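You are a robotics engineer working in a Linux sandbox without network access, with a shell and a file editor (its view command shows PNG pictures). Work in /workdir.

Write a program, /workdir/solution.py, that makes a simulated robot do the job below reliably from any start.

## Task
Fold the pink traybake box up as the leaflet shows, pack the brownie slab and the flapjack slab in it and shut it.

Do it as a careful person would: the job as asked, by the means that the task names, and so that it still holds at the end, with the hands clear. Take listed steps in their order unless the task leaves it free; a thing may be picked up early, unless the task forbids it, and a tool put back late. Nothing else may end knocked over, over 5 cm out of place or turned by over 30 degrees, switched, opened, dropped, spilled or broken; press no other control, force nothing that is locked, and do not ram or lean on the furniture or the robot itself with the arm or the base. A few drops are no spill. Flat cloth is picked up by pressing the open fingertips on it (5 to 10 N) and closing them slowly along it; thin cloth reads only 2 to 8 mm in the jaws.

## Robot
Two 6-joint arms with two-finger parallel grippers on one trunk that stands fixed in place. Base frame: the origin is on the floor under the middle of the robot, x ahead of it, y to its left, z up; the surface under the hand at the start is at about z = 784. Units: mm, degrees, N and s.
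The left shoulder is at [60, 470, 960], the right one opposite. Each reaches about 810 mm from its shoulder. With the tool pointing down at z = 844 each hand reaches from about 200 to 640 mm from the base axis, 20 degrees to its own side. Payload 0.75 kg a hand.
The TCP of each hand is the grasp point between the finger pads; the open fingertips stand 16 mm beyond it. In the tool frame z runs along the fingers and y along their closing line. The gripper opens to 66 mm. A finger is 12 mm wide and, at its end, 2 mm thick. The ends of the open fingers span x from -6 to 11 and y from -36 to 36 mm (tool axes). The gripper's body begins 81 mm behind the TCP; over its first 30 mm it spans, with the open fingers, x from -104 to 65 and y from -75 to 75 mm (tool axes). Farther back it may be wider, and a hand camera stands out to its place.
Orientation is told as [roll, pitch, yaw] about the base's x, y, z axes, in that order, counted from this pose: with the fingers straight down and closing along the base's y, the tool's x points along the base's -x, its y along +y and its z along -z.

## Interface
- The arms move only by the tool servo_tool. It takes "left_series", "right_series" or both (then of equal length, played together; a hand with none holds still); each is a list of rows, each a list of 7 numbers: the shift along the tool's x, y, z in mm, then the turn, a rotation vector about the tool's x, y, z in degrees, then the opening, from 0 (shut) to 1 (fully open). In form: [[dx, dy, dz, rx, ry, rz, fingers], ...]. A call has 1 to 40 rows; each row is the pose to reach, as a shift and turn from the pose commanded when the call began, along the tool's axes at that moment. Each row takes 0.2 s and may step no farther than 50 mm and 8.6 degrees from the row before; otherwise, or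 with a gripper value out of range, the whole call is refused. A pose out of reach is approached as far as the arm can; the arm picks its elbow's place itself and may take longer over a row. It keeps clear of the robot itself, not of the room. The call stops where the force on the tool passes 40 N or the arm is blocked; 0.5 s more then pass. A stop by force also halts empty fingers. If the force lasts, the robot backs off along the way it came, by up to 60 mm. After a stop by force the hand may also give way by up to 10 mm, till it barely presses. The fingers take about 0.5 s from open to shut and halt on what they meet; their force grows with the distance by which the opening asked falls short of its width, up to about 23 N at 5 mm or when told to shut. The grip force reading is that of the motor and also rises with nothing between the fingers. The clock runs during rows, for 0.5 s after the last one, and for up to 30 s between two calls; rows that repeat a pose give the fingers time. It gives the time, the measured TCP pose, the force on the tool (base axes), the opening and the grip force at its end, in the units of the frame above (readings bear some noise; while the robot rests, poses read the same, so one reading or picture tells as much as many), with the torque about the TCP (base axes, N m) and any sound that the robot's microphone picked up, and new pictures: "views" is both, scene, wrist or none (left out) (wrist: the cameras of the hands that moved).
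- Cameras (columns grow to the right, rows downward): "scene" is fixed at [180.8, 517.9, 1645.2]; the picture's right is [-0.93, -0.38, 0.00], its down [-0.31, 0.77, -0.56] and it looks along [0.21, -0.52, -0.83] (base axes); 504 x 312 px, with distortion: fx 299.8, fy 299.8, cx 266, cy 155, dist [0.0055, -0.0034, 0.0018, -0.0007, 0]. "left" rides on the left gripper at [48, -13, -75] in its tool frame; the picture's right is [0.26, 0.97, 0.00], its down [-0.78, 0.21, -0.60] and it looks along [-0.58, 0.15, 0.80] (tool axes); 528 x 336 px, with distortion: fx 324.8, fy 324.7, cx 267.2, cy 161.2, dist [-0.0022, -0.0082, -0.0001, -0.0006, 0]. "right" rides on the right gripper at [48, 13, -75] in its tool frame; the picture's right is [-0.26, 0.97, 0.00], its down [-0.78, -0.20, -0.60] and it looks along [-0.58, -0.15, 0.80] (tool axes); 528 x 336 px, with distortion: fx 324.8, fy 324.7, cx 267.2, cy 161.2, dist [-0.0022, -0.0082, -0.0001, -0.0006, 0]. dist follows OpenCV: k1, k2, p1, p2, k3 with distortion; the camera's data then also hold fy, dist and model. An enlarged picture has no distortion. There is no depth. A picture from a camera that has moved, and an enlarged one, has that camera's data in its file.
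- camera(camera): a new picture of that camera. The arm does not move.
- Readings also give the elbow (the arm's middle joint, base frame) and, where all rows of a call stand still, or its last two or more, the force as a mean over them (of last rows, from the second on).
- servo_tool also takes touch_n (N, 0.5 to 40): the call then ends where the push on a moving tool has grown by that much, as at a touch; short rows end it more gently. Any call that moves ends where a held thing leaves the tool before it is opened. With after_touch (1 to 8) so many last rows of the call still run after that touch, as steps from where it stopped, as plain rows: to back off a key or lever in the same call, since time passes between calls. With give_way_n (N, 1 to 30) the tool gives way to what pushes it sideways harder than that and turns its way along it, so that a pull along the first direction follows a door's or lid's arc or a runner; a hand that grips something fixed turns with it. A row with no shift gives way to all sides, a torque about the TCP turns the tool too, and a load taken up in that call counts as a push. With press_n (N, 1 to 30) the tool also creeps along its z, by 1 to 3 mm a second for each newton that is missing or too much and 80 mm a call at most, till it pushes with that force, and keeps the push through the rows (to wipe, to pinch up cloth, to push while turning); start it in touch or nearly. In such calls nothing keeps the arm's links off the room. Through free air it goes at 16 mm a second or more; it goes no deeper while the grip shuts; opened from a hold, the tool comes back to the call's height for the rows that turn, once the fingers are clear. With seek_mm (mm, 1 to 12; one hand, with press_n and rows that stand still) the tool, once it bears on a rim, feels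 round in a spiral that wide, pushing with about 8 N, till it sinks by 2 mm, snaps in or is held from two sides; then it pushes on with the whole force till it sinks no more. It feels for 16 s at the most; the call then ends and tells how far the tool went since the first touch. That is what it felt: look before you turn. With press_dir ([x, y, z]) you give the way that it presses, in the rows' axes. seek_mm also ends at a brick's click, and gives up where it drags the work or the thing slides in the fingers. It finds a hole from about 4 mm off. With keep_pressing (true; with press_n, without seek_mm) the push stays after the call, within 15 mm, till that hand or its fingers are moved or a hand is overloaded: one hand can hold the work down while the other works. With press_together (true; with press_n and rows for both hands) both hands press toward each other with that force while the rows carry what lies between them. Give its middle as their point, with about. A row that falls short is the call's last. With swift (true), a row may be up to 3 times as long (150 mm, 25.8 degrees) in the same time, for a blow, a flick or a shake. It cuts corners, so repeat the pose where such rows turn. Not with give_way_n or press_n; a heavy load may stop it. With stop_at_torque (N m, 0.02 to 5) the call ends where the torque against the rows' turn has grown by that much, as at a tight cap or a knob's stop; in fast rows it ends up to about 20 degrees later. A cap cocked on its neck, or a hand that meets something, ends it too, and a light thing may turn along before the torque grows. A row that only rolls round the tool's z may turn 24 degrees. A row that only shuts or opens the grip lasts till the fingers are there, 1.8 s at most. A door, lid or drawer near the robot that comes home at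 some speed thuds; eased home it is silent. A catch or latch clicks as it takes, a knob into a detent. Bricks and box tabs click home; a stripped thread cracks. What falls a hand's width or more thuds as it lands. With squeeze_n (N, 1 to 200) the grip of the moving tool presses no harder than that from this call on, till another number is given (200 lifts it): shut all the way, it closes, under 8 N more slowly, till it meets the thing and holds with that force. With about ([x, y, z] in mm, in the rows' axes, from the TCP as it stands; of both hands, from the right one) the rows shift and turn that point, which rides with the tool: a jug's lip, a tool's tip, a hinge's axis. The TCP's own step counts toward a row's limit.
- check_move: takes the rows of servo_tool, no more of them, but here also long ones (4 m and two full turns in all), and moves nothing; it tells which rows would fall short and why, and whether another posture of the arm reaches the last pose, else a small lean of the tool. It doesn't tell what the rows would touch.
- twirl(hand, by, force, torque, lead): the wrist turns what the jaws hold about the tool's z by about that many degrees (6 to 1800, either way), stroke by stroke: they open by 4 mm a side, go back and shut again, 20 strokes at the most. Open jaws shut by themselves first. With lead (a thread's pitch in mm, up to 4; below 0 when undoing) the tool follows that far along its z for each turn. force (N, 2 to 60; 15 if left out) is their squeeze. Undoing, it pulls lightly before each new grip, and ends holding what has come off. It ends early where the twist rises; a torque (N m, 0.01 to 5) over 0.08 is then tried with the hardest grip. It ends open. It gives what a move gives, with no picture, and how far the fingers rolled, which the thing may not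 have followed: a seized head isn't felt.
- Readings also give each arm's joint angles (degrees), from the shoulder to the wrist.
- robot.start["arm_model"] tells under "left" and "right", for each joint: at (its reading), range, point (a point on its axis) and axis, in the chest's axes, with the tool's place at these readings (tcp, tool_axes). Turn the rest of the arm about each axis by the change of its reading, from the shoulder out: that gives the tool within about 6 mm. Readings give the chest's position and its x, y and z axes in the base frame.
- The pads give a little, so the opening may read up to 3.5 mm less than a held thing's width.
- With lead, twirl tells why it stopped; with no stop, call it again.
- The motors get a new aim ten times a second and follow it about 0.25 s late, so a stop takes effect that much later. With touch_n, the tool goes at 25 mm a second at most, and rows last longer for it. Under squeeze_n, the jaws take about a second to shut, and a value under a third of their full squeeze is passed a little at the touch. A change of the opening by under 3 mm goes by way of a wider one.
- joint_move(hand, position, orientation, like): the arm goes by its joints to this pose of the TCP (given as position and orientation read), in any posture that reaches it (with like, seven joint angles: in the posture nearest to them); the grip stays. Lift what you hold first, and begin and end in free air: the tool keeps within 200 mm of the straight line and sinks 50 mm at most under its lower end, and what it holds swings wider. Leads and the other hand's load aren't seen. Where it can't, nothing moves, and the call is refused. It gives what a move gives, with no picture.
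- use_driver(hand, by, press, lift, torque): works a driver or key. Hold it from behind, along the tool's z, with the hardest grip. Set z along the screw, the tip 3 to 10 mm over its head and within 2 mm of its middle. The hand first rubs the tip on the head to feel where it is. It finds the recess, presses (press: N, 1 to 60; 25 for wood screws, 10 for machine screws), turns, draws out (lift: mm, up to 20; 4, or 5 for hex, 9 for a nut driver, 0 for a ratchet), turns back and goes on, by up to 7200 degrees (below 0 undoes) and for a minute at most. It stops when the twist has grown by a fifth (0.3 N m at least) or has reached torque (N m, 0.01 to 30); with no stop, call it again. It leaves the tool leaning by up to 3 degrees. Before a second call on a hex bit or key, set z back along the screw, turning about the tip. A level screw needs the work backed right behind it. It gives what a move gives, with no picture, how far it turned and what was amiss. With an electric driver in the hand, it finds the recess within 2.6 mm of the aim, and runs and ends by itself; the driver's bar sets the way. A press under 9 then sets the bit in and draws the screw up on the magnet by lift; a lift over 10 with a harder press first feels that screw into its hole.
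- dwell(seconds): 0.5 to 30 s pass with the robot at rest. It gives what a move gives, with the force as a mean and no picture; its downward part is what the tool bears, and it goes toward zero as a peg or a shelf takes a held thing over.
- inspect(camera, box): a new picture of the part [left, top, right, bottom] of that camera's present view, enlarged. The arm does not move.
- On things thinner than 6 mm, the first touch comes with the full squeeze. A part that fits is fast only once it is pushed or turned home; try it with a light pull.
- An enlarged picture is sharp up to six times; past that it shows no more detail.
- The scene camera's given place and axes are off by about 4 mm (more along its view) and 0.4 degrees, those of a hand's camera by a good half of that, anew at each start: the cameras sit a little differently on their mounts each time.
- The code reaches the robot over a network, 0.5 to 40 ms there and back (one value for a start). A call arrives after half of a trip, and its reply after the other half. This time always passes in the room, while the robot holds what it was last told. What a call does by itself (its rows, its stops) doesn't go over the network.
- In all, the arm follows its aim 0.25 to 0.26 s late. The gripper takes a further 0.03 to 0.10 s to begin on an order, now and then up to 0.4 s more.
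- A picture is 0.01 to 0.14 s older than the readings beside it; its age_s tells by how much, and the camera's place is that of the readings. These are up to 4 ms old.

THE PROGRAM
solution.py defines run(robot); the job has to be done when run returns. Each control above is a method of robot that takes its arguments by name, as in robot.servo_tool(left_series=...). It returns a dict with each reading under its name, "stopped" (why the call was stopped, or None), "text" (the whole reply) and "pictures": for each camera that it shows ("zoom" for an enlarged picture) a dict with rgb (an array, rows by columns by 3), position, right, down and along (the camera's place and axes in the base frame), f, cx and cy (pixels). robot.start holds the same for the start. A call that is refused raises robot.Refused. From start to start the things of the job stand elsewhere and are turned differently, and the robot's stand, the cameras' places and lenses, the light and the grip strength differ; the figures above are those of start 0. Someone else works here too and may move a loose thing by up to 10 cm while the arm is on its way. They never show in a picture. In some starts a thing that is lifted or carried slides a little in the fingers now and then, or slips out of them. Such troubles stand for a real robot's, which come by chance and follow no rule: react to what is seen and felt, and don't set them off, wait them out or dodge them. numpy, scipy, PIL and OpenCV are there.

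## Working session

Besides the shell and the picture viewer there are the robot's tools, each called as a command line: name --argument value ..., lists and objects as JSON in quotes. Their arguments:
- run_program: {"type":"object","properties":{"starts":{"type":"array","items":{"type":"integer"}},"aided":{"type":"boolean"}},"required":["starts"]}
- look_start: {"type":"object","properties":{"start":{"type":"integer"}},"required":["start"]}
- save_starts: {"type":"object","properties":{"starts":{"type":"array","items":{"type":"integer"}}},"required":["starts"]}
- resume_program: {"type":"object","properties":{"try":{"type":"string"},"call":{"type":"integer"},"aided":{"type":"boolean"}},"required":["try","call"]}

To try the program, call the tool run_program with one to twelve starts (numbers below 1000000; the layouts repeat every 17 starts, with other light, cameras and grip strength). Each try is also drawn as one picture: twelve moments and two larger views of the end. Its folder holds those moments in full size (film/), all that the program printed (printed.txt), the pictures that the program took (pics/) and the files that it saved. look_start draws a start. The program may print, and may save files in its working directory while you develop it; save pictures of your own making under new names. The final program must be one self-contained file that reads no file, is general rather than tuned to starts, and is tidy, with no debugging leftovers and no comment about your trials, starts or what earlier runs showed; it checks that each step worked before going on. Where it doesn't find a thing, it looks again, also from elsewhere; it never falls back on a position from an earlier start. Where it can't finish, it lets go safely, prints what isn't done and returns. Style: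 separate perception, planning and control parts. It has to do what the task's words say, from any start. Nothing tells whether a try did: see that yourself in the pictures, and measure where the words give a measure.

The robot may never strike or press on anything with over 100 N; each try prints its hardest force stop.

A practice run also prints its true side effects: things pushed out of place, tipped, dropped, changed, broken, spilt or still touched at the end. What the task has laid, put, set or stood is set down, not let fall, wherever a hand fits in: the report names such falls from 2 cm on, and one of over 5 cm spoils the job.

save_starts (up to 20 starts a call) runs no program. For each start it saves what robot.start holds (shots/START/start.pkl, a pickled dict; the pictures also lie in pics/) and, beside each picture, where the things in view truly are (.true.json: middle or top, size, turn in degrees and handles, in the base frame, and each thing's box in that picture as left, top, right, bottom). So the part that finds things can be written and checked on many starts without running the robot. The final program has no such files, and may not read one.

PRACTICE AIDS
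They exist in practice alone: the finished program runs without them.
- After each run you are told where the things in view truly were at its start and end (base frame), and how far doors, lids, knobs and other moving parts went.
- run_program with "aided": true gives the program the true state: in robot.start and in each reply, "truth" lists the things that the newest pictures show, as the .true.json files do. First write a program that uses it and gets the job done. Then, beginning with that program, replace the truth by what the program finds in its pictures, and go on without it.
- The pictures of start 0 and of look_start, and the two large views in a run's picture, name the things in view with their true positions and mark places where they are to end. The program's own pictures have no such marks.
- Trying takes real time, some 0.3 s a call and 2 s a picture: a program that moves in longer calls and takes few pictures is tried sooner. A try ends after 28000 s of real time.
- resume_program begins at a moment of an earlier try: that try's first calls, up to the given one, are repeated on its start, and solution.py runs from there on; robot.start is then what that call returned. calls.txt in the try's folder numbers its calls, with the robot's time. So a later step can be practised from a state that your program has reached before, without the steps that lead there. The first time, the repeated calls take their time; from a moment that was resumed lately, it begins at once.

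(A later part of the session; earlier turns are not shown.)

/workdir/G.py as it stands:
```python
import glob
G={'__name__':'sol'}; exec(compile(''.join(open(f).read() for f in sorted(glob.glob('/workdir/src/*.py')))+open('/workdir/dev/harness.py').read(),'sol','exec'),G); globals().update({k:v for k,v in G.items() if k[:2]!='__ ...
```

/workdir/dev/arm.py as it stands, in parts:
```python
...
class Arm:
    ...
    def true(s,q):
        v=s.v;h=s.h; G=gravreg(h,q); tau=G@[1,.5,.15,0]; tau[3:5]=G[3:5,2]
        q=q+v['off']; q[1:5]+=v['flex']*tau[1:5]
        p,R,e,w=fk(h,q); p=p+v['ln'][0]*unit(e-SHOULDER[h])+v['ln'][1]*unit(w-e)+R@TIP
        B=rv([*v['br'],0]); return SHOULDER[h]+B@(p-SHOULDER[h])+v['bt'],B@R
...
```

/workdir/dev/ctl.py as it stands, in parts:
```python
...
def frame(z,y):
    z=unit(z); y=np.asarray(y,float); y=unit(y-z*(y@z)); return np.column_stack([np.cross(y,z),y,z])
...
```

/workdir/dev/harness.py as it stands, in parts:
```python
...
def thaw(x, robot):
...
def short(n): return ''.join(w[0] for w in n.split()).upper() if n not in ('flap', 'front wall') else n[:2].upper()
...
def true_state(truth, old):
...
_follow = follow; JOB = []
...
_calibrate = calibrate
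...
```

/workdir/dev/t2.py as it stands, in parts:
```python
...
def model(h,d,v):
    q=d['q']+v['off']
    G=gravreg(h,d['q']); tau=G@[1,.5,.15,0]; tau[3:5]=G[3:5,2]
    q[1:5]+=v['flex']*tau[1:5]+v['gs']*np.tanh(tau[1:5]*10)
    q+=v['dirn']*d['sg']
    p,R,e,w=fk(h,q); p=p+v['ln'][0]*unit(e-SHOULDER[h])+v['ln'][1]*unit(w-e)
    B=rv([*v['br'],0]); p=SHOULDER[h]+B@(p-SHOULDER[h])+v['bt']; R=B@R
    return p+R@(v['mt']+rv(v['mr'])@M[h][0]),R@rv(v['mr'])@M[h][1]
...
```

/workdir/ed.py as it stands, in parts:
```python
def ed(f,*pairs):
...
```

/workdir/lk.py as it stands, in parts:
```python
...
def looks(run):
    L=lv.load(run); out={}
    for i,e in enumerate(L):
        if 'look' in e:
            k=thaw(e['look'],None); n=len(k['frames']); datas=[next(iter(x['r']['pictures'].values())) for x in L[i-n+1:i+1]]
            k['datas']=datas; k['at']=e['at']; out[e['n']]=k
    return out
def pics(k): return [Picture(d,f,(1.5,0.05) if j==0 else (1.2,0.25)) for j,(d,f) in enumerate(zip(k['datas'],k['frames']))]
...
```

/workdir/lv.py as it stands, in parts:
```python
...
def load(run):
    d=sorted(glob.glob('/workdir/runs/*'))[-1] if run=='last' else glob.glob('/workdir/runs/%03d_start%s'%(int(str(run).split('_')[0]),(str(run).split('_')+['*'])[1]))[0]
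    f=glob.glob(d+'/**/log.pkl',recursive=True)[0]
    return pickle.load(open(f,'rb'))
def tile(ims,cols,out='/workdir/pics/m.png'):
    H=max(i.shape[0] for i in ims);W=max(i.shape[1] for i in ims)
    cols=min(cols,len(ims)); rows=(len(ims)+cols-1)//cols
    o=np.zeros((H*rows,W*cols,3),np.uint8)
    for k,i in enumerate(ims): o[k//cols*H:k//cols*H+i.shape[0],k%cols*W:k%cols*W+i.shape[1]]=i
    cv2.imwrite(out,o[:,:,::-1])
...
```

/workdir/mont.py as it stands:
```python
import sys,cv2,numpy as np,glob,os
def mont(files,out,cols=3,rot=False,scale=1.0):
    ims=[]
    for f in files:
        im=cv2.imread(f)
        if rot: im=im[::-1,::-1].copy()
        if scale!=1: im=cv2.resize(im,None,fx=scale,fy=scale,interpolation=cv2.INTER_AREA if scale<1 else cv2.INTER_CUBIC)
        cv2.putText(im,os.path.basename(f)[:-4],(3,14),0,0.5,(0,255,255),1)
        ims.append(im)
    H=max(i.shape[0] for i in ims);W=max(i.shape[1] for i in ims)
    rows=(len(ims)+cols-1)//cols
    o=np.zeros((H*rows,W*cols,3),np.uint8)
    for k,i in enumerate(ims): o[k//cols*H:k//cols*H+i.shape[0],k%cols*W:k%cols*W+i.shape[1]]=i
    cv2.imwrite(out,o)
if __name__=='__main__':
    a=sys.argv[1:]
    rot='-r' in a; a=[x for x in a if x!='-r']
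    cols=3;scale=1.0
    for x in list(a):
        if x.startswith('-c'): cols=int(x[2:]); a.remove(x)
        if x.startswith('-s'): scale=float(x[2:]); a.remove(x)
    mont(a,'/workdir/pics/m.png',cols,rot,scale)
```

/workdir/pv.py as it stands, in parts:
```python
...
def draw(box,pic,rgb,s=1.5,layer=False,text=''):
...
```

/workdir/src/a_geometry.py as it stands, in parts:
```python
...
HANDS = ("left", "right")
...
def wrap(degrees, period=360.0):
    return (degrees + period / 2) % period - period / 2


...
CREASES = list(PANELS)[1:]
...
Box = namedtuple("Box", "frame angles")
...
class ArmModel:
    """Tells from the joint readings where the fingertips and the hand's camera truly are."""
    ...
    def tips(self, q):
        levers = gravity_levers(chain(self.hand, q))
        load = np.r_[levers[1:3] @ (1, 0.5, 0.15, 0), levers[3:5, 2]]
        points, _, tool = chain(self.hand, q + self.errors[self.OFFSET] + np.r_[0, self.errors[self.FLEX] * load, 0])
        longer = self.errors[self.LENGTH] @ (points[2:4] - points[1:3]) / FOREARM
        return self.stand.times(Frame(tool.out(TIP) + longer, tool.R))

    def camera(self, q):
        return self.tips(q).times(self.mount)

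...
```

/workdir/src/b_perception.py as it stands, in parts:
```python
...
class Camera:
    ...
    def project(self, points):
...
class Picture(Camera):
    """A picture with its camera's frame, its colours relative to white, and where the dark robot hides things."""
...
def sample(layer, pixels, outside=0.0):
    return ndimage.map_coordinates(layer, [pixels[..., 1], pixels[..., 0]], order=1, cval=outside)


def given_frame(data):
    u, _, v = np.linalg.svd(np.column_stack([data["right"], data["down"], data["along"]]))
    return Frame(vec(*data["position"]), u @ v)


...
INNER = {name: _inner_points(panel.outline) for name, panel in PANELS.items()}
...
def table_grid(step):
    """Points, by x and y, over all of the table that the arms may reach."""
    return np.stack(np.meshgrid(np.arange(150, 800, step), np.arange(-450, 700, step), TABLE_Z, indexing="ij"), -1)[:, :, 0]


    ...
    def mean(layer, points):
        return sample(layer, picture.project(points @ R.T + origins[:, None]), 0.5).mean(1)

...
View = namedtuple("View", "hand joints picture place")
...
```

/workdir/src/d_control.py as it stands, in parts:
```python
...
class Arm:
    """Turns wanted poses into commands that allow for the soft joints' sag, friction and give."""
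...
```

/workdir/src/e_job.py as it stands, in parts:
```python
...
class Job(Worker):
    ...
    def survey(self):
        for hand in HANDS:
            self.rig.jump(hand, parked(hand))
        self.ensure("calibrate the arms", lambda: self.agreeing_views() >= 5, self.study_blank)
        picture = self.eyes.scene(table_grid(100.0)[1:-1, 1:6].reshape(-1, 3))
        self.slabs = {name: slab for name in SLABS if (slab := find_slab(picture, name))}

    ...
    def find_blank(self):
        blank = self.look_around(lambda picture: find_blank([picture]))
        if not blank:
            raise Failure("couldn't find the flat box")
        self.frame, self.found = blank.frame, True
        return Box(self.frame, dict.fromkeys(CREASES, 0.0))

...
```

View /workdir/pics/m.png

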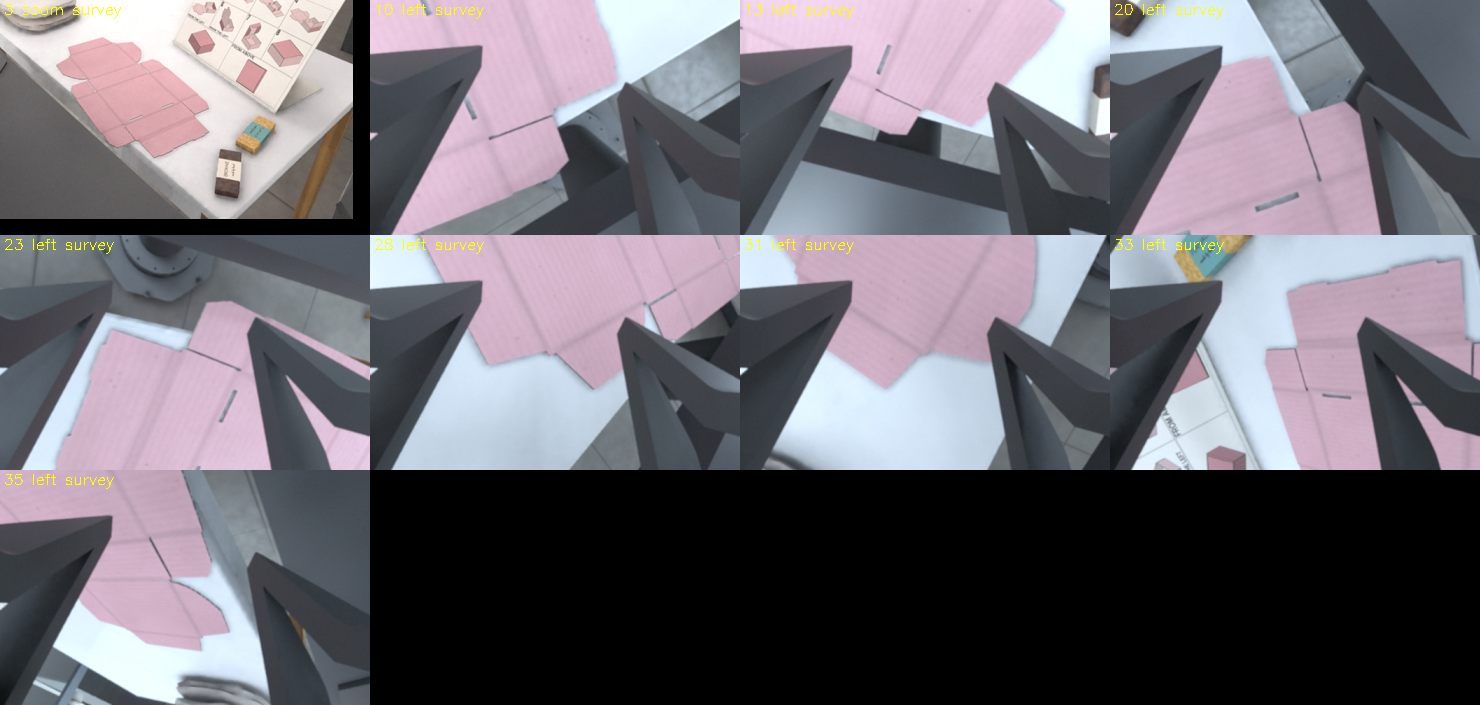

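```bash
cd /workdir && cat pv.py
```

```text
"""offline perception helpers"""
import sys,glob,time; sys.path.insert(0,'/workdir')
import lv
exec(''.join(open(f).read() for f in sorted(glob.glob('/workdir/src/*.py')))+open('/workdir/dev/harness.py').read())
exec(open('/workdir/dev/cal.py').read())
def models(n): return {h:ArmModel(h,np.concatenate([CAL[n][h][k] for k in ('off','mt','mr','bt','br','flex','ln')])) for h in HANDS}
def draw(box,pic,rgb,s=1.5,layer=False,text=''):
    im=rgb if not layer else np.dstack([pic.pink*255,pic.pink*255,np.maximum(pic.pink*255,pic.hidden*120)]).astype('uint8')
    im=cv2.resize(im,None,fx=s,fy=s,interpolation=cv2.INTER_CUBIC)
    if box:
        r=visible_rims(box,pic); o,f,sh=find_rims(pic,r,2.5)
        for u,oo,ff,ss in zip(pic.project(r.points),o,f,sh):
            cv2.circle(im,tuple(((u+.5)*s-.5).round().astype(int)),1,(0,200,0) if ff>.25 and abs(oo)<1.3 else (255,0,0) if ss else (0,0,255),-1)
    cv2.putText(im,text,(3,14),0,.5,(255,255,0)); return im
```

```bash
cd /workdir && cat > /tmp/c1.py <<'E'
from pv import *
L=lv.load('61_74'); ims=[]
for e in L:
    if e['n'] in (10,13,20,23,28,31,33,35):
        d=e['r']['pictures']['left']; p=Picture(d,given_frame(d),(1,1))
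        rgb=cv2.GaussianBlur(d['rgb'].astype('float32'),(0,0),0.6)+6
        red,blue=np.log(rgb[...,0]/rgb[...,1]),np.log(rgb[...,2]/rgb[...,1]); li=rgb.mean(2)
        card=(red>0.1)&(li>120); wh=(red<0.02)&(li>170)
        print(e['n'],'card',np.median(rgb[card],0),np.median(red[card]).round(2),np.median(blue[card]).round(2),'white',np.median(rgb[wh],0),np.median(red[wh]).round(2),np.median(blue[wh]).round(2),'offset',np.median(red-p.red).round(2),np.median(blue-p.blue).round(2))
        ims.append(draw(None,p,d['rgb'],0.6,True,str(e['n'])))
lv.tile(ims,4)
E
PYTHONPATH=. python3 /tmp/c1.py; ls shots
```

```text
0
1
10
11
12
13
14
15
16
2
3
4
5
6
7
8
9Traceback (most recent call last):
  File "/tmp/c1.py", line 1, in <module>
    from pv import *
  File "/workdir/pv.py", line 3, in <module>
    import lv
  File "/workdir/lv.py", line 2, in <module>
    import sys,glob,pickle,cv2,numpy as np
ModuleNotFoundError: No module named 'cv2'
```

```bash
cd /workdir && echo $PYTHONPATH; mkdir -p t && cp /tmp/c1.py t/c1.py && sed -i '1i import sys; sys.path.insert(0,"/workdir")' t/c1.py && python3 t/c1.py
```

```text
10 card [221.3 182.9 209.5] 0.19 0.14 white [229.1 253.8 260.7] -0.1 0.03 offset 0.19 0.14
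13 card [229.4 191.7 219.3] 0.18 0.13 white [238.9 260.3 260.6] -0.08 0.0 offset 0.18 0.13
20 card [197.2 163.3 187.1] 0.19 0.14 white [212.6 235.4 257.5] -0.1 0.09 offset 0.19 0.14
23 card [211.9 177.2 203.1] 0.18 0.14 white [209.6 232.7 255.5] -0.1 0.09 offset 0.18 0.13
28 card [207.7 171.3 196.2] 0.19 0.14 white [191.8 212.  232.4] -0.1 0.09 offset -0.1 0.1
31 card [195.4 161.1 184.6] 0.19 0.14 white [201.2 222.5 244.1] -0.1 0.09 offset -0.1 0.1
33 card [187.6 155.8 178.3] 0.19 0.14 white [199.1 219.7 238.7] -0.1 0.09 offset -0.1 0.09
35 card [200.6 165.3 189.8] 0.19 0.14 white [228.7 251.1 260.7] -0.09 0.04 offset 0.19 0.13
```

```bash
cd /workdir && cat > t/c2.py <<'E'
import sys; sys.path.insert(0,"/workdir")
from pv import *
import os
out={}
for d in sorted(glob.glob('runs/0[456]*')):
    st=int(d.split('start')[1])
    if st in out or not os.path.exists(d+'/log.pkl'): continue
    try: L=pickle.load(open(d+'/log.pkl','rb'))
    except Exception as ex: continue
    P=[(c if c!='zoom' else 'scene',p,e['n'],e['tag']) for e in L for c,p in (e['r'].get('pictures') or {}).items() if e['tag'] in('survey',)]
    if len(P)>10: out[st]=P[:22]
pickle.dump(out,open('/workdir/t/survey.pkl','wb'))
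print(sorted(out))
E
python3 t/c2.py; ls -la t; ls runs/050_start51/pics | head -5; ls runs/050_start51/pics | wc -l
```

```text
[17, 18, 19, 20, 21, 22, 23, 24, 25, 26, 27, 28, 29, 30, 31, 32, 33, 35, 39, 43, 46, 47, 49, 68, 69, 71, 73, 74, 76, 77, 79, 80, 81, 82, 83]
total 357500
drwxr-xr-x  2 agent agent      4096 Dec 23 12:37 .
drwxr-xr-x 12 agent agent      4096 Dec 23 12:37 ..
-rw-r--r--  1 agent agent       780 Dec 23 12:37 c1.py
-rw-r--r--  1 agent agent       547 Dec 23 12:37 c2.py
-rw-r--r--  1 agent agent 366062680 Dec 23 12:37 survey.pkl
000_left.json
000_left.png
000_right.json
000_right.png
000_scene.json
314
```

save_starts --starts '[1000,1001,1002,1003,1004,1005,1006,1007,1008,1009,1010,1011,1012,1013,1014,1015,1016,1017,1018,1019]'

```text
shots/1000: start.pkl, pics/000_scene.true.json, pics/000_right.true.json, pics/000_left.true.json
shots/1001: start.pkl, pics/000_scene.true.json, pics/000_right.true.json, pics/000_left.true.json
shots/1002: start.pkl, pics/000_scene.true.json, pics/000_right.true.json, pics/000_left.true.json
shots/1003: start.pkl, pics/000_scene.true.json, pics/000_right.true.json, pics/000_left.true.json
shots/1004: start.pkl, pics/000_scene.true.json, pics/000_right.true.json, pics/000_left.true.json
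shots/1005: start.pkl, pics/000_scene.true.json, pics/000_right.true.json, pics/000_left.true.json
shots/1006: start.pkl, pics/000_scene.true.json, pics/000_right.true.json, pics/000_left.true.json
shots/1007: start.pkl, pics/000_scene.true.json, pics/000_right.true.json, pics/000_left.true.json
shots/1008: start.pkl, pics/000_scene.true.json, pics/000_right.true.json, pics/000_left.true.json
shots/1009: start.pkl, pics/000_scene.true.json, pics/000_right.true.json, pics/000_left.true.json
shots/1010: start.pkl, pics/000_scene.true.json, pics/000_right.true.json, pics/000_left.true.json
shots/1011: start.pkl, pics/000_scene.true.json, pics/000_right.true.json, pics/000_left.true.json
shots/1012: start.pkl, pics/000_scene.true.json, pics/000_right.true.json, pics/000_left.true.json
shots/1013: start.pkl, pics/000_scene.true.json, pics/000_right.true.json, pics/000_left.true.json
shots/1014: start.pkl, pics/000_scene.true.json, pics/000_right.true.json, pics/000_left.true.json
shots/1015: start.pkl, pics/000_scene.true.json, pics/000_right.true.json, pics/000_left.true.json
shots/1016: start.pkl, pics/000_scene.true.json, pics/000_right.true.json, pics/000_left.true.json
shots/1017: start.pkl, pics/000_scene.true.json, pics/000_right.true.json, pics/000_left.true.json
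shots/1018: start.pkl, pics/000_scene.true.json, pics/000_right.true.json, pics/000_left.true.json
shots/1019: start.pkl, pics/000_scene.true.json, pics/000_right.true.json, pics/000_left.true.json
```

```bash
cd /workdir && cat > t/c3.py <<'E'
import sys; sys.path.insert(0,"/workdir")
from pv import *
np.set_printoptions(precision=2)
S=pickle.load(open('t/survey.pkl','rb')); rows=[]
for st,P in S.items():
    for cam in ('left','right'):
        ims=[p['rgb'] for c,p,n,t in P if c==cam][:8]
        if len(ims)<4: continue
        rgb=np.array([cv2.GaussianBlur(i.astype('float32'),(0,0),1.5)[::3,::3]+6 for i in ims])
        red,blue=np.log(rgb[...,0]/rgb[...,1]),np.log(rgb[...,2]/rgb[...,1]); li=rgb.mean(-1)
        br=(li>120)&(rgb.max(-1)<250)
        lo,hi=np.percentile(red[br],(8,85)); m=(lo+hi)/2
        card=br&(red>m); wh=br&(red<m)&(li>160)
        fing=(li.std(0)<22)&(li.mean(0)<110); fing=np.broadcast_to(fing,li.shape)
        rows.append([st,cam=='right']+[np.median(t[k]) for k in (wh,card,fing) for t in (red,blue,li)])
R=np.array(rows); D=np.column_stack([R[:,:5],R[:,5:7]-R[:,2:4],R[:,7],R[:,8:10]-R[:,2:4],R[:,10]])
print('start right | white red blue li | card-white red blue li | finger-white red blue li')
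print(np.percentile(D,(0,5,25,50,75,95,100),axis=0)[:,2:])
print(D[np.argsort(D[:,5])[:6]]); print(np.sort(R[:,5])[:10])
E
python3 t/c3.py; python3 mont.py shots/10{00,01,02,03,04,05,06,07,08,09,10,11,12,13,14,15,16,17,18,19}/pics/000_scene.png -c5 -s0.6
```

```text
start right | white red blue li | card-white red blue li | finger-white red blue li
[[ -0.1   -0.1  174.36   0.28   0.04 124.73   0.02  -0.02  33.7 ]
 [ -0.04  -0.08 175.39   0.29   0.04 136.51   0.02  -0.02  37.07]
 [ -0.    -0.04 182.4    0.29   0.04 149.31   0.03  -0.02  42.46]
 [  0.02  -0.01 193.33   0.3    0.04 160.28   0.04  -0.01  47.51]
 [  0.04   0.   206.82   0.3    0.05 172.47   0.05  -0.    53.22]
 [  0.07   0.03 215.98   0.31   0.05 190.04   0.05   0.    57.75]
 [  0.08   0.09 224.06   0.32   0.05 201.26   0.06   0.01  64.68]]
[[ 24.     1.     0.02  -0.02 221.45   0.28   0.04 192.47   0.04  -0.01  64.68]
 [ 77.     1.    -0.02   0.   224.06   0.28   0.04 201.26   0.03  -0.    60.22]
 [ 27.     1.     0.02  -0.05 211.51   0.28   0.04 190.64   0.04  -0.01  55.58]
 [ 24.     0.     0.05  -0.08 213.44   0.29   0.04 179.69   0.05  -0.02  63.92]
 [ 43.     1.    -0.02   0.01 216.79   0.29   0.04 190.66   0.04  -0.01  53.5 ]
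 [ 74.     0.    -0.1    0.09 210.35   0.29   0.04 189.14   0.02   0.01  57.8 ]]
[0.19 0.23 0.24 0.24 0.26 0.26 0.26 0.27 0.27 0.27]
```

View /workdir/pics/m.png

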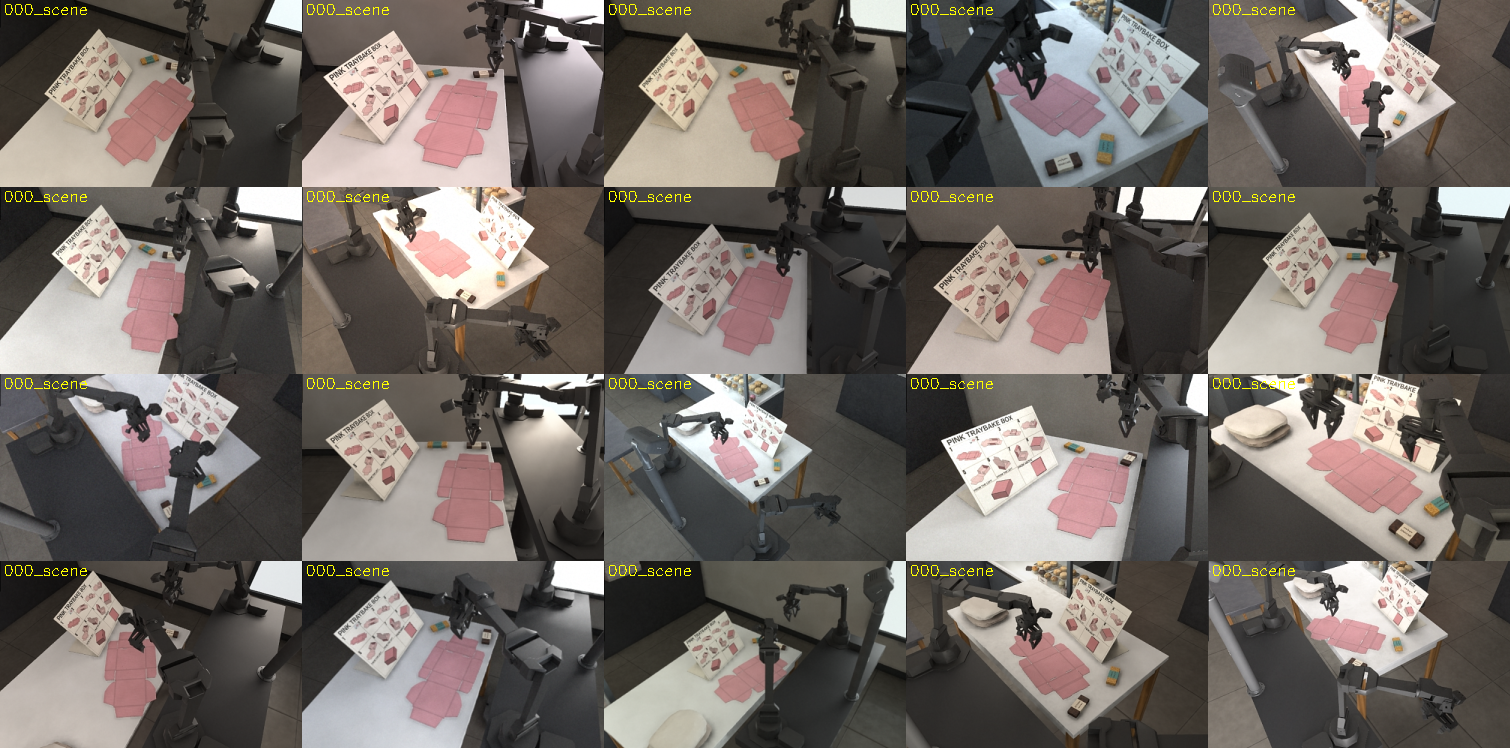

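```bash
cd /workdir && cat >> t/c3.py <<'E'
print('white red+blue',np.percentile(R[:,2]+R[:,3],(0,5,50,95,100)),'red-blue',np.percentile(R[:,2]-R[:,3],(0,5,50,95,100)))
import json
rows=[]
for d in sorted(glob.glob('shots/*')):
    s=pickle.load(open(d+'/start.pkl','rb')); p=s['pictures']['scene']; T=json.load(open(d+'/pics/000_scene.true.json'))
    T=T if isinstance(T,list) else T.get('things',T)
    box,ang,TT=true_state(T,{})
    cam=Camera(p,given_frame(p)); rgb=cv2.GaussianBlur(p['rgb'].astype('float32'),(0,0),0.6)+6
    red,blue=np.log(rgb[...,0]/rgb[...,1]),np.log(rgb[...,2]/rgb[...,1]); li=rgb.mean(-1)
    px=cam.project(box.out(np.vstack(list(INNER.values())))); c=np.array([sample(t,px) for t in (red,blue,li)]).T; c=c[c[:,2]>100]; c=c[c[:,0]>np.percentile(c[:,0],40)]
    g=table_grid(20.)[8:20,8:25].reshape(-1,3); px=cam.project(g); w=np.array([sample(t,px) for t in (red,blue,li)]).T; w=w[w[:,2]>np.percentile(w[:,2],70)]
    rows.append(np.r_[int(d.split('/')[1]),np.median(w,0),np.median(c,0)-np.median(w,0)*(1,1,0)])
R=np.array(rows); print(np.percentile(np.column_stack([R[:,1:],R[:,1]+R[:,2]]),(0,5,25,50,75,95,100),axis=0))
E
python3 t/c3.py | tail -9
```

```text
[0.19 0.23 0.24 0.24 0.26 0.26 0.26 0.27 0.27 0.27]
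white red+blue [-0.05 -0.04 -0.    0.04  0.06] red-blue [-0.19 -0.08  0.04  0.14  0.18]
[[ -0.08  -0.1   61.01   0.26   0.02 122.84  -0.06]
 [ -0.02  -0.08 130.28   0.29   0.04 133.81  -0.06]
 [  0.    -0.05 157.76   0.29   0.04 141.21  -0.02]
 [  0.03  -0.02 177.47   0.3    0.04 164.06  -0.  ]
 [  0.05  -0.   205.42   0.31   0.05 174.98   0.02]
 [  0.07   0.03 229.37   0.32   0.05 190.51   0.06]
 [  0.08   0.06 254.99   0.32   0.06 211.13   0.08]]
```

```bash
cd /workdir && cat ev.py; cat ed.py; cat se.py; cat sl.py; cat sv.py
```

```text
"""ev.py RUN... : replay the tracker on logged looks, chaining its own estimates"""
from lk import *
from multiprocessing import Pool
import pv
import os; WRONG=os.environ.get('WRONG')
LOCK={'front wall':89.6,'wall top':82,'inner wall':97,'near side':89.5,'far side':89.5,'near front ear':89.6,'far front ear':89.6}
def one(run):
    K=looks(run); out=[]; est=None; last=None; E=[]; t0=time.time(); fixed={}; Q=[]
    for n,k in K.items():
        b=k['box']; T=k['true']
        if est:
            def same(c): return any(x and abs(b.angles[c]-x.angles[c])<1e-6 for x in (last['got'],last['true']))
            b=Box(est.frame if any(x and np.allclose(b.frame.p,x.frame.p) for x in (last['got'],last['true'])) else b.frame,{c:est.angles[c] if same(c) else b.angles[c] for c in CREASES})
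        b.angles.update(fixed); ch=[c for c in k['changed'] if c not in fixed]
        if WRONG and est and ch and 'roll' not in k['at']: b.angles.update({c:last['true'].angles[c] for c in ch if last['true']})
        r=follow(b,pics(k),ch); last=k
        if 'roll_front' in k['at'] and ch and T and T.angles['front wall']>88: fixed=LOCK
        if not T: est=r.box if r else b; continue
        if not r: out.append('%d LOST'%n); est=T; continue
        est=r.box; e=np.r_[(est.frame.p-T.frame.p)[:2],2*wrap(est.frame.yaw-T.frame.yaw)]; E.append(e); Q.append(r.matched.sum()/r.shown.sum())
        o=' P%s'%e if np.abs(e).max()>3.5 else ''
        for c in CREASES:
            d=est.angles[c]-T.angles[c]
            if c=='inner wall': d+=est.angles['wall top']-T.angles['wall top']
            if c!='wall top' and (c in ch and abs(d)>(5.5 if T.angles[c]>-5 and not (c=='flap' and T.angles['lid']>85) else 12) or abs(d)>12 and abs(est.angles[c]-b.angles[c])>3): o+=' %s%.0f%+.0f'%(short(c),T.angles[c],d)
            if abs(d)>25: est.angles[c]=T.angles[c]
        if o: out.append('%d%s'%(n,o))
    return '%s n%d rms%s q%.2f/%.2f t%.0f: '%(run,len(K),np.sqrt(np.mean(np.square(E),0)),np.min(Q),np.median(Q),time.time()-t0)+'; '.join(out)
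if __name__=='__main__':
    with Pool(2) as p:
        for s in p.map(one,sys.argv[1:],1): print(s)
def ed(f,*pairs):
    import glob
    p=glob.glob('/workdir/src/%s_*.py'%f)[0] if len(f)==1 else '/workdir/'+f
    s=open(p).read()
    for a,b in zip(pairs[::2],pairs[1::2]):
        if isinstance(a,tuple):
            i=s.index(a[0]); j=s.index(a[1],i+1) if a[1] else len(s); s=s[:i]+b+s[j:]
        else:
            assert a in s,('missing',a); s=s.replace(a,b)
    open(p,'w').write(s)
"""se.py: offline slab fits"""
from G import *
S=pickle.load(open('slabs.pkl','rb')); bad=0
GA={}
for e in S:
    r=e['run']
    if r not in GA: GA[r]=thaw(list(pickle.load(open('runs/%s_start%s/ckpt.pkl'%tuple(r.split('_')),'rb')).values())[-1][1],None).gauge
    s=thaw(e['s'],None); t=e['truth'].get(s['name']+' slab')
    if not t or s['name']+' slab' not in e['seen']: continue
    g=GA[r].times(Frame(np.array(t['centre'])-9*EZ,about_z(t['yaw']-90))); p=Picture(e['data'],s['frame'],(1,1))
    px=p.project(g.out(SLAB_CORNERS+18*EZ)); inside=np.all((px>0)&(px<p.size),1).sum()
    f=find_slab(p,s['name']) if e['at'] in('pack_slab','survey') else fit_slab(p,s['name'],s['slab'],0.3 if e['at'] in('carry','set_down') else 0.45)
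    err=f and np.r_[(f.p-g.p)[:2],wrap(f.yaw-g.yaw,180)]
    if f is None or np.abs(err).max()>5: print(r,e['n'],e['at'][:6],s['name'][0],'scene' if p.frame.p[2]>1300 else 'hand',inside,'none' if f is None else err,end='; ')
"""sl.py : collect all slab fits of runs into slabs.pkl (picture data, frame, name, guess, truth)"""
import sys,glob,pickle,lv,numpy as np
out=[]
for d in sorted(sum([glob.glob('runs/%03d_start*'%int(r)) for r in sys.argv[1:]],[])):
    L=pickle.load(open(d+'/log.pkl','rb')); last={}
    for e in L:
        for t in e['r'].get('truth') or []:
            if 'slab' in t['name']: last[t['name']]=t
        if 'slab' in e: out.append(dict(run=d[5:8]+'_'+d.split('start')[1],n=e['n'],at=e['at'].split('/')[-1],data=next(iter(e['r']['pictures'].values())),s=e['slab'],truth=dict(last),seen=[t['name'] for t in e['r'].get('truth') or []]))
pickle.dump(out,open('slabs.pkl','wb')); print(len(out))
"""sv.py RUN:N ... : show slab pictures with the colour layers and the true outline"""
from G import *
import lv
S=pickle.load(open('slabs.pkl','rb')); ims=[]
for a in sys.argv[1:]:
    r,n=a.split(':'); r=r.rjust(len(r.split('_')[1])+4,'0')
    e=[e for e in S if e['run']==r and e['n']==int(n)][0]; s=thaw(e['s'],None); p=Picture(e['data'],s['frame'],(1,1))
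    b,c=slab_colours(p,s['name']); t=e['truth'].get(s['name']+' slab'); m=(255*np.dstack([c,b,0*c])).astype('uint8'); rgb=e['data']['rgb']
    g=Frame(np.array(t['centre'])-9*EZ,about_z(t['yaw']-90)) if t else s['slab']
    cv2.polylines(m,[p.project(g.out(SLAB_CORNERS+18*EZ)).astype('int32')],True,(255,255,255),1)
    if p.frame.p[2]>1300:
        x,y=np.clip(p.project(g.p)-(110,70),0,p.size-(220,140)).astype(int); rgb,m=rgb[y:y+140,x:x+220],m[y:y+140,x:x+220]
    ims+=[cv2.resize(x,(264,168),interpolation=cv2.INTER_AREA) for x in (rgb,m)]
lv.tile(ims,4)
```

```bash
cd /workdir && cat > rg.py <<'E'
"""rg.py TAG RUN... : redo all logged looks (logged priors) -> t/rg_TAG.pkl ; rg.py -c A B compares"""
import sys,os; os.environ['OMP_NUM_THREADS']='1'; os.environ['OPENBLAS_NUM_THREADS']='1'
from lk import *
from multiprocessing import Pool
def one(run):
    out={}
    for n,k in looks(run).items():
        T=k['true']
        if not T: continue
        r=_follow(k['box'],pics(k),k['changed'])
        if not r: out[run,n]=None; continue
        b=r.box; d={c:b.angles[c]-T.angles[c] for c in CREASES}; d['inner wall']+=d.pop('wall top')
        out[run,n]=dict(at=k['at'].split('/')[-1],e=np.r_[(b.frame.p-T.frame.p)[:2],2*wrap(b.frame.yaw-T.frame.yaw)],d={c:d[c] for c in k['changed'] if c in d},t={c:T.angles[c] for c in k['changed']},q=r.matched.sum()/r.shown.sum(),m=r.matched.sum())
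    return out
import pv; _follow=pv._follow
def bad(v):
    if v is None: return 'LOST'
    return (' P%s'%v['e'] if np.abs(v['e']).max()>4.5 else '')+''.join(' %s%.0f%+.0f'%(short(c),v['t'][c],d) for c,d in v['d'].items() if abs(d)>(6 if v['t'][c]>-5 and c!='flap' else 12))
if __name__=='__main__':
    if sys.argv[1]=='-c':
        for tag in sys.argv[2:]:
            R=pickle.load(open('t/rg_%s.pkl'%tag,'rb')); V=[v for v in R.values() if v]
            print('##',tag,len(R),'rms',np.sqrt(np.mean([v['e']**2 for v in V],0)).round(2).tolist(),'ang med %.2f'%np.median([abs(d) for v in V for d in v['d'].values()]),'q %.3f'%np.mean([v['q'] for v in V]),'m %.1f'%np.mean([v['m'] for v in V]))
            print('; '.join('%s:%d %s%s'%(*k,v['at'][:7] if v else '',bad(v)) for k,v in R.items() if bad(v)))
    else:
        runs=[d[5:8].lstrip('0')+'_'+d.split('start')[1] for r in sys.argv[2:] for d in sorted(glob.glob('runs/%03d_start*'%int(r)))]
        R={}
        with Pool(2) as p:
            for o in p.map(one,runs,1): R.update(o)
        pickle.dump(R,open('t/rg_%s.pkl'%sys.argv[1],'wb'))
E
time python3 rg.py old 61 && python3 rg.py -c old
```

```text
## old 539 rms [0.63, 1.2, 0.17] ang med 0.38 q 0.888 m 365.5
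61_68:579 press_l FL85-24; 61_69:582 press_l FL85-24; 61_73:382 look_at FR52+43; 61_73:389 look_at FR47+40; 61_76:333 drag P[ 2.   7.2 -0.1]; 61_77:576 press_l FL85-24; 61_79:325 raise_f IW12+9; 61_82:603 press_l FL86-24
real	2m52.061s
user	5m20.700s
sys	0m0.814s
```

```bash
cd /workdir && python3 - <<'E'
from ed import ed
ed('b',('        grey = (np.abs(red) < 0.22)','        pink, shade = '),'''        magenta = cv2.blur(red + blue, (5, 5))  # a warm or cold cast hardly changes this
        card = (magenta > 0.2) & (self.light > 50)
        grey = (np.abs(magenta) < 0.13) & (np.abs(red - blue) < 0.4) & (rgb.max(2) < 250)
        grey &= self.light >= np.percentile(self.light[grey], 60) if grey.any() else False
        self.red, self.blue = (tint - (np.median(tint[grey]) if grey.any() else 0) for tint in (red, blue))
        pink = self.red + 1.5 * np.minimum(cv2.blur(self.blue, (3, 3)) + 0.03, 0)
        usual = (max(np.median(pink[card]), 0.15), np.median(self.light[card])) if card.sum() > 300 else (0.3, 150)
''')
E
time python3 rg.py new 61 && python3 rg.py -c new; python3 t/c1.py
```

```text
## new 539 rms [0.63, 1.21, 0.17] ang med 0.39 q 0.889 m 360.9
61_68:579 press_l FL85-24; 61_69:582 press_l FL85-24; 61_73:382 look_at FR52+43; 61_73:389 look_at FR47+40; 61_76:333 drag P[ 2.   7.5 -0.1]; 61_77:576 press_l FL85-24; 61_79:325 raise_f IW12+9; 61_81:657 press_l FL85-25; 61_82:603 press_l FL86-25
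10 card [221.3 182.9 209.5] 0.19 0.14 white [229.1 253.8 260.7] -0.1 0.03 offset -0.1 0.08
13 card [229.4 191.7 219.3] 0.18 0.13 white [238.9 260.3 260.6] -0.08 0.0 offset -0.11 0.1
20 card [197.2 163.3 187.1] 0.19 0.14 white [212.6 235.4 257.5] -0.1 0.09 offset -0.1 0.09
23 card [211.9 177.2 203.1] 0.18 0.14 white [209.6 232.7 255.5] -0.1 0.09 offset -0.07 0.05
28 card [207.7 171.3 196.2] 0.19 0.14 white [191.8 212.  232.4] -0.1 0.09 offset -0.1 0.09
31 card [195.4 161.1 184.6] 0.19 0.14 white [201.2 222.5 244.1] -0.1 0.09 offset -0.1 0.09
33 card [187.6 155.8 178.3] 0.19 0.14 white [199.1 219.7 238.7] -0.1 0.09 offset -0.1 0.09
35 card [200.6 165.3 189.8] 0.19 0.14 white [228.7 251.1 260.7] -0.09 0.04 offset -0.1 0.09
real	2m39.713s
user	4m50.916s
sys	0m0.773s
```

```bash
cd /workdir && cat > ca.py <<'E'
"""ca.py RUN_START... : redo first calibration offline"""
import sys,os; os.environ['OMP_NUM_THREADS']='1'; os.environ['OPENBLAS_NUM_THREADS']='1'
from pv import *
import pv
from multiprocessing import Pool
def one(run):
    L=lv.load(run); views=[]; last=None
    for e in L:
        r=e['r']
        if 'left_joint angles' in r: last=r
        for c,p in (r.get('pictures') or {}).items():
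            if c=='zoom' and not views: blank=find_blank([Picture(p,given_frame(p),(1.5,.05))])
            elif c!='zoom':
                a=Arm(c,last); views.append(View(c,a.joints,Picture(p,a.model.camera(a.joints),(10,3)),0))
        if 'cal' in e: break
    old=thaw(e['cal'],None)['models']
    m,b,v=pv._calibrate(views,[Box(blank.frame,dict.fromkeys(CREASES,0.))],{h:ArmModel(h) for h in HANDS})
    d=max(np.linalg.norm(m[x.hand].tips(x.joints).p-old[x.hand].tips(x.joints).p) for x in views)
    return '%s %d+%d/%d d%.1f'%(run,*[sum(x.hand==h for x in v) for h in HANDS],len(views),d)
if __name__=='__main__':
    with Pool(2) as p: print('; '.join(p.map(one,sys.argv[1:],1)))
E
python3 ca.py 61_{68,69,71,73,74,76,77,79,80,81,82,83}; grep -h -m1 cal runs/061*/out.txt | awk '{printf "%s ",$2}'; python3 sl.py 61; python3 se.py
```

```text
61_68 7+8/16 d0.6; 61_69 8+8/16 d0.1; 61_71 8+8/16 d0.1; 61_73 8+7/16 d0.9; 61_74 5+5/16 d1.6; 61_76 6+5/16 d1.4; 61_77 8+8/16 d0.3; 61_79 8+8/16 d0.2; 61_80 8+8/16 d0.2; 61_81 8+8/16 d0.2; 61_82 6+5/16 d0.7; 61_83 8+8/16 d0.2
7+8/16 8+8/16 8+8/16 8+7/16 3+6/16 6+6/16 8+8/16 8+8/16 8+8/16 8+8/16 6+6/16 8+8/16 137
061_68 370 pack_s b scene 4 none; 061_69 370 pack_s b scene 4 none; 061_71 68 survey b scene 4 [-12.5  -4.7  -3.3]; 061_73 75 survey f scene 4 [-9.  16.8 -3.3]; 061_73 394 pack_s b scene 4 none; 061_76 71 survey b scene 4 none; 061_76 390 pack_s b scene 4 none; 061_77 72 survey b scene 4 none; 061_77 363 pack_s b scene 4 none; 061_79 366 pack_s b scene 4 none; 061_80 63 survey f scene 4 [-1.9  7.3  0.4]; 061_81 473 pack_s f hand 4 none; 061_82 394 pack_s b scene 4 none; 061_83 383 pack_s f scene 4 [-3.2  5.7 -0.2]; 
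```

```bash
cd /workdir && python3 lk.py 61_73 361 382 389
```

```text
361 lock_tabs/roll_front/look_at_front ['front wall'] (np.int64(241), np.float64(360.0))
   FR prior 90 got 51 true 52;   WT prior 90 got 90 true 36;   IW prior 90 got 90 true 70;   NS prior 85 got 88 true 88;   NFE prior 89 got 86 true 86;   NBE prior 83 got 83 true 85;   FS prior 87 got 87 true 87;   FFE prior 87 got 85 true 87;   FBE prior 85 got 85 true 85;
382 lock_tabs/roll_front/look_at_front ['front wall'] (np.int64(262), np.float64(348.0))
   FR prior 90 got 95 true 52;   WT prior 90 got 90 true 36;   IW prior 90 got 90 true 71;   NS prior 88 got 88 true 88;   NFE prior 84 got 84 true 86;   NBE prior 83 got 83 true 85;   FS prior 87 got 88 true 87;   FFE prior 83 got 83 true 87;   FBE prior 85 got 85 true 85;
389 lock_tabs/press_tabs_home/look_at_front ['front wall'] (np.int64(311), np.float64(410.0))
   FR prior 90 got 87 true 47;   WT prior 90 got 90 true 36;   IW prior 90 got 90 true 71;   NS prior 88 got 88 true 88;   NFE prior 85 got 85 true 86;   NBE prior 83 got 83 true 85;   FS prior 88 got 87 true 87;   FFE prior 83 got 83 true 87;   FBE prior 85 got 87 true 85;
```

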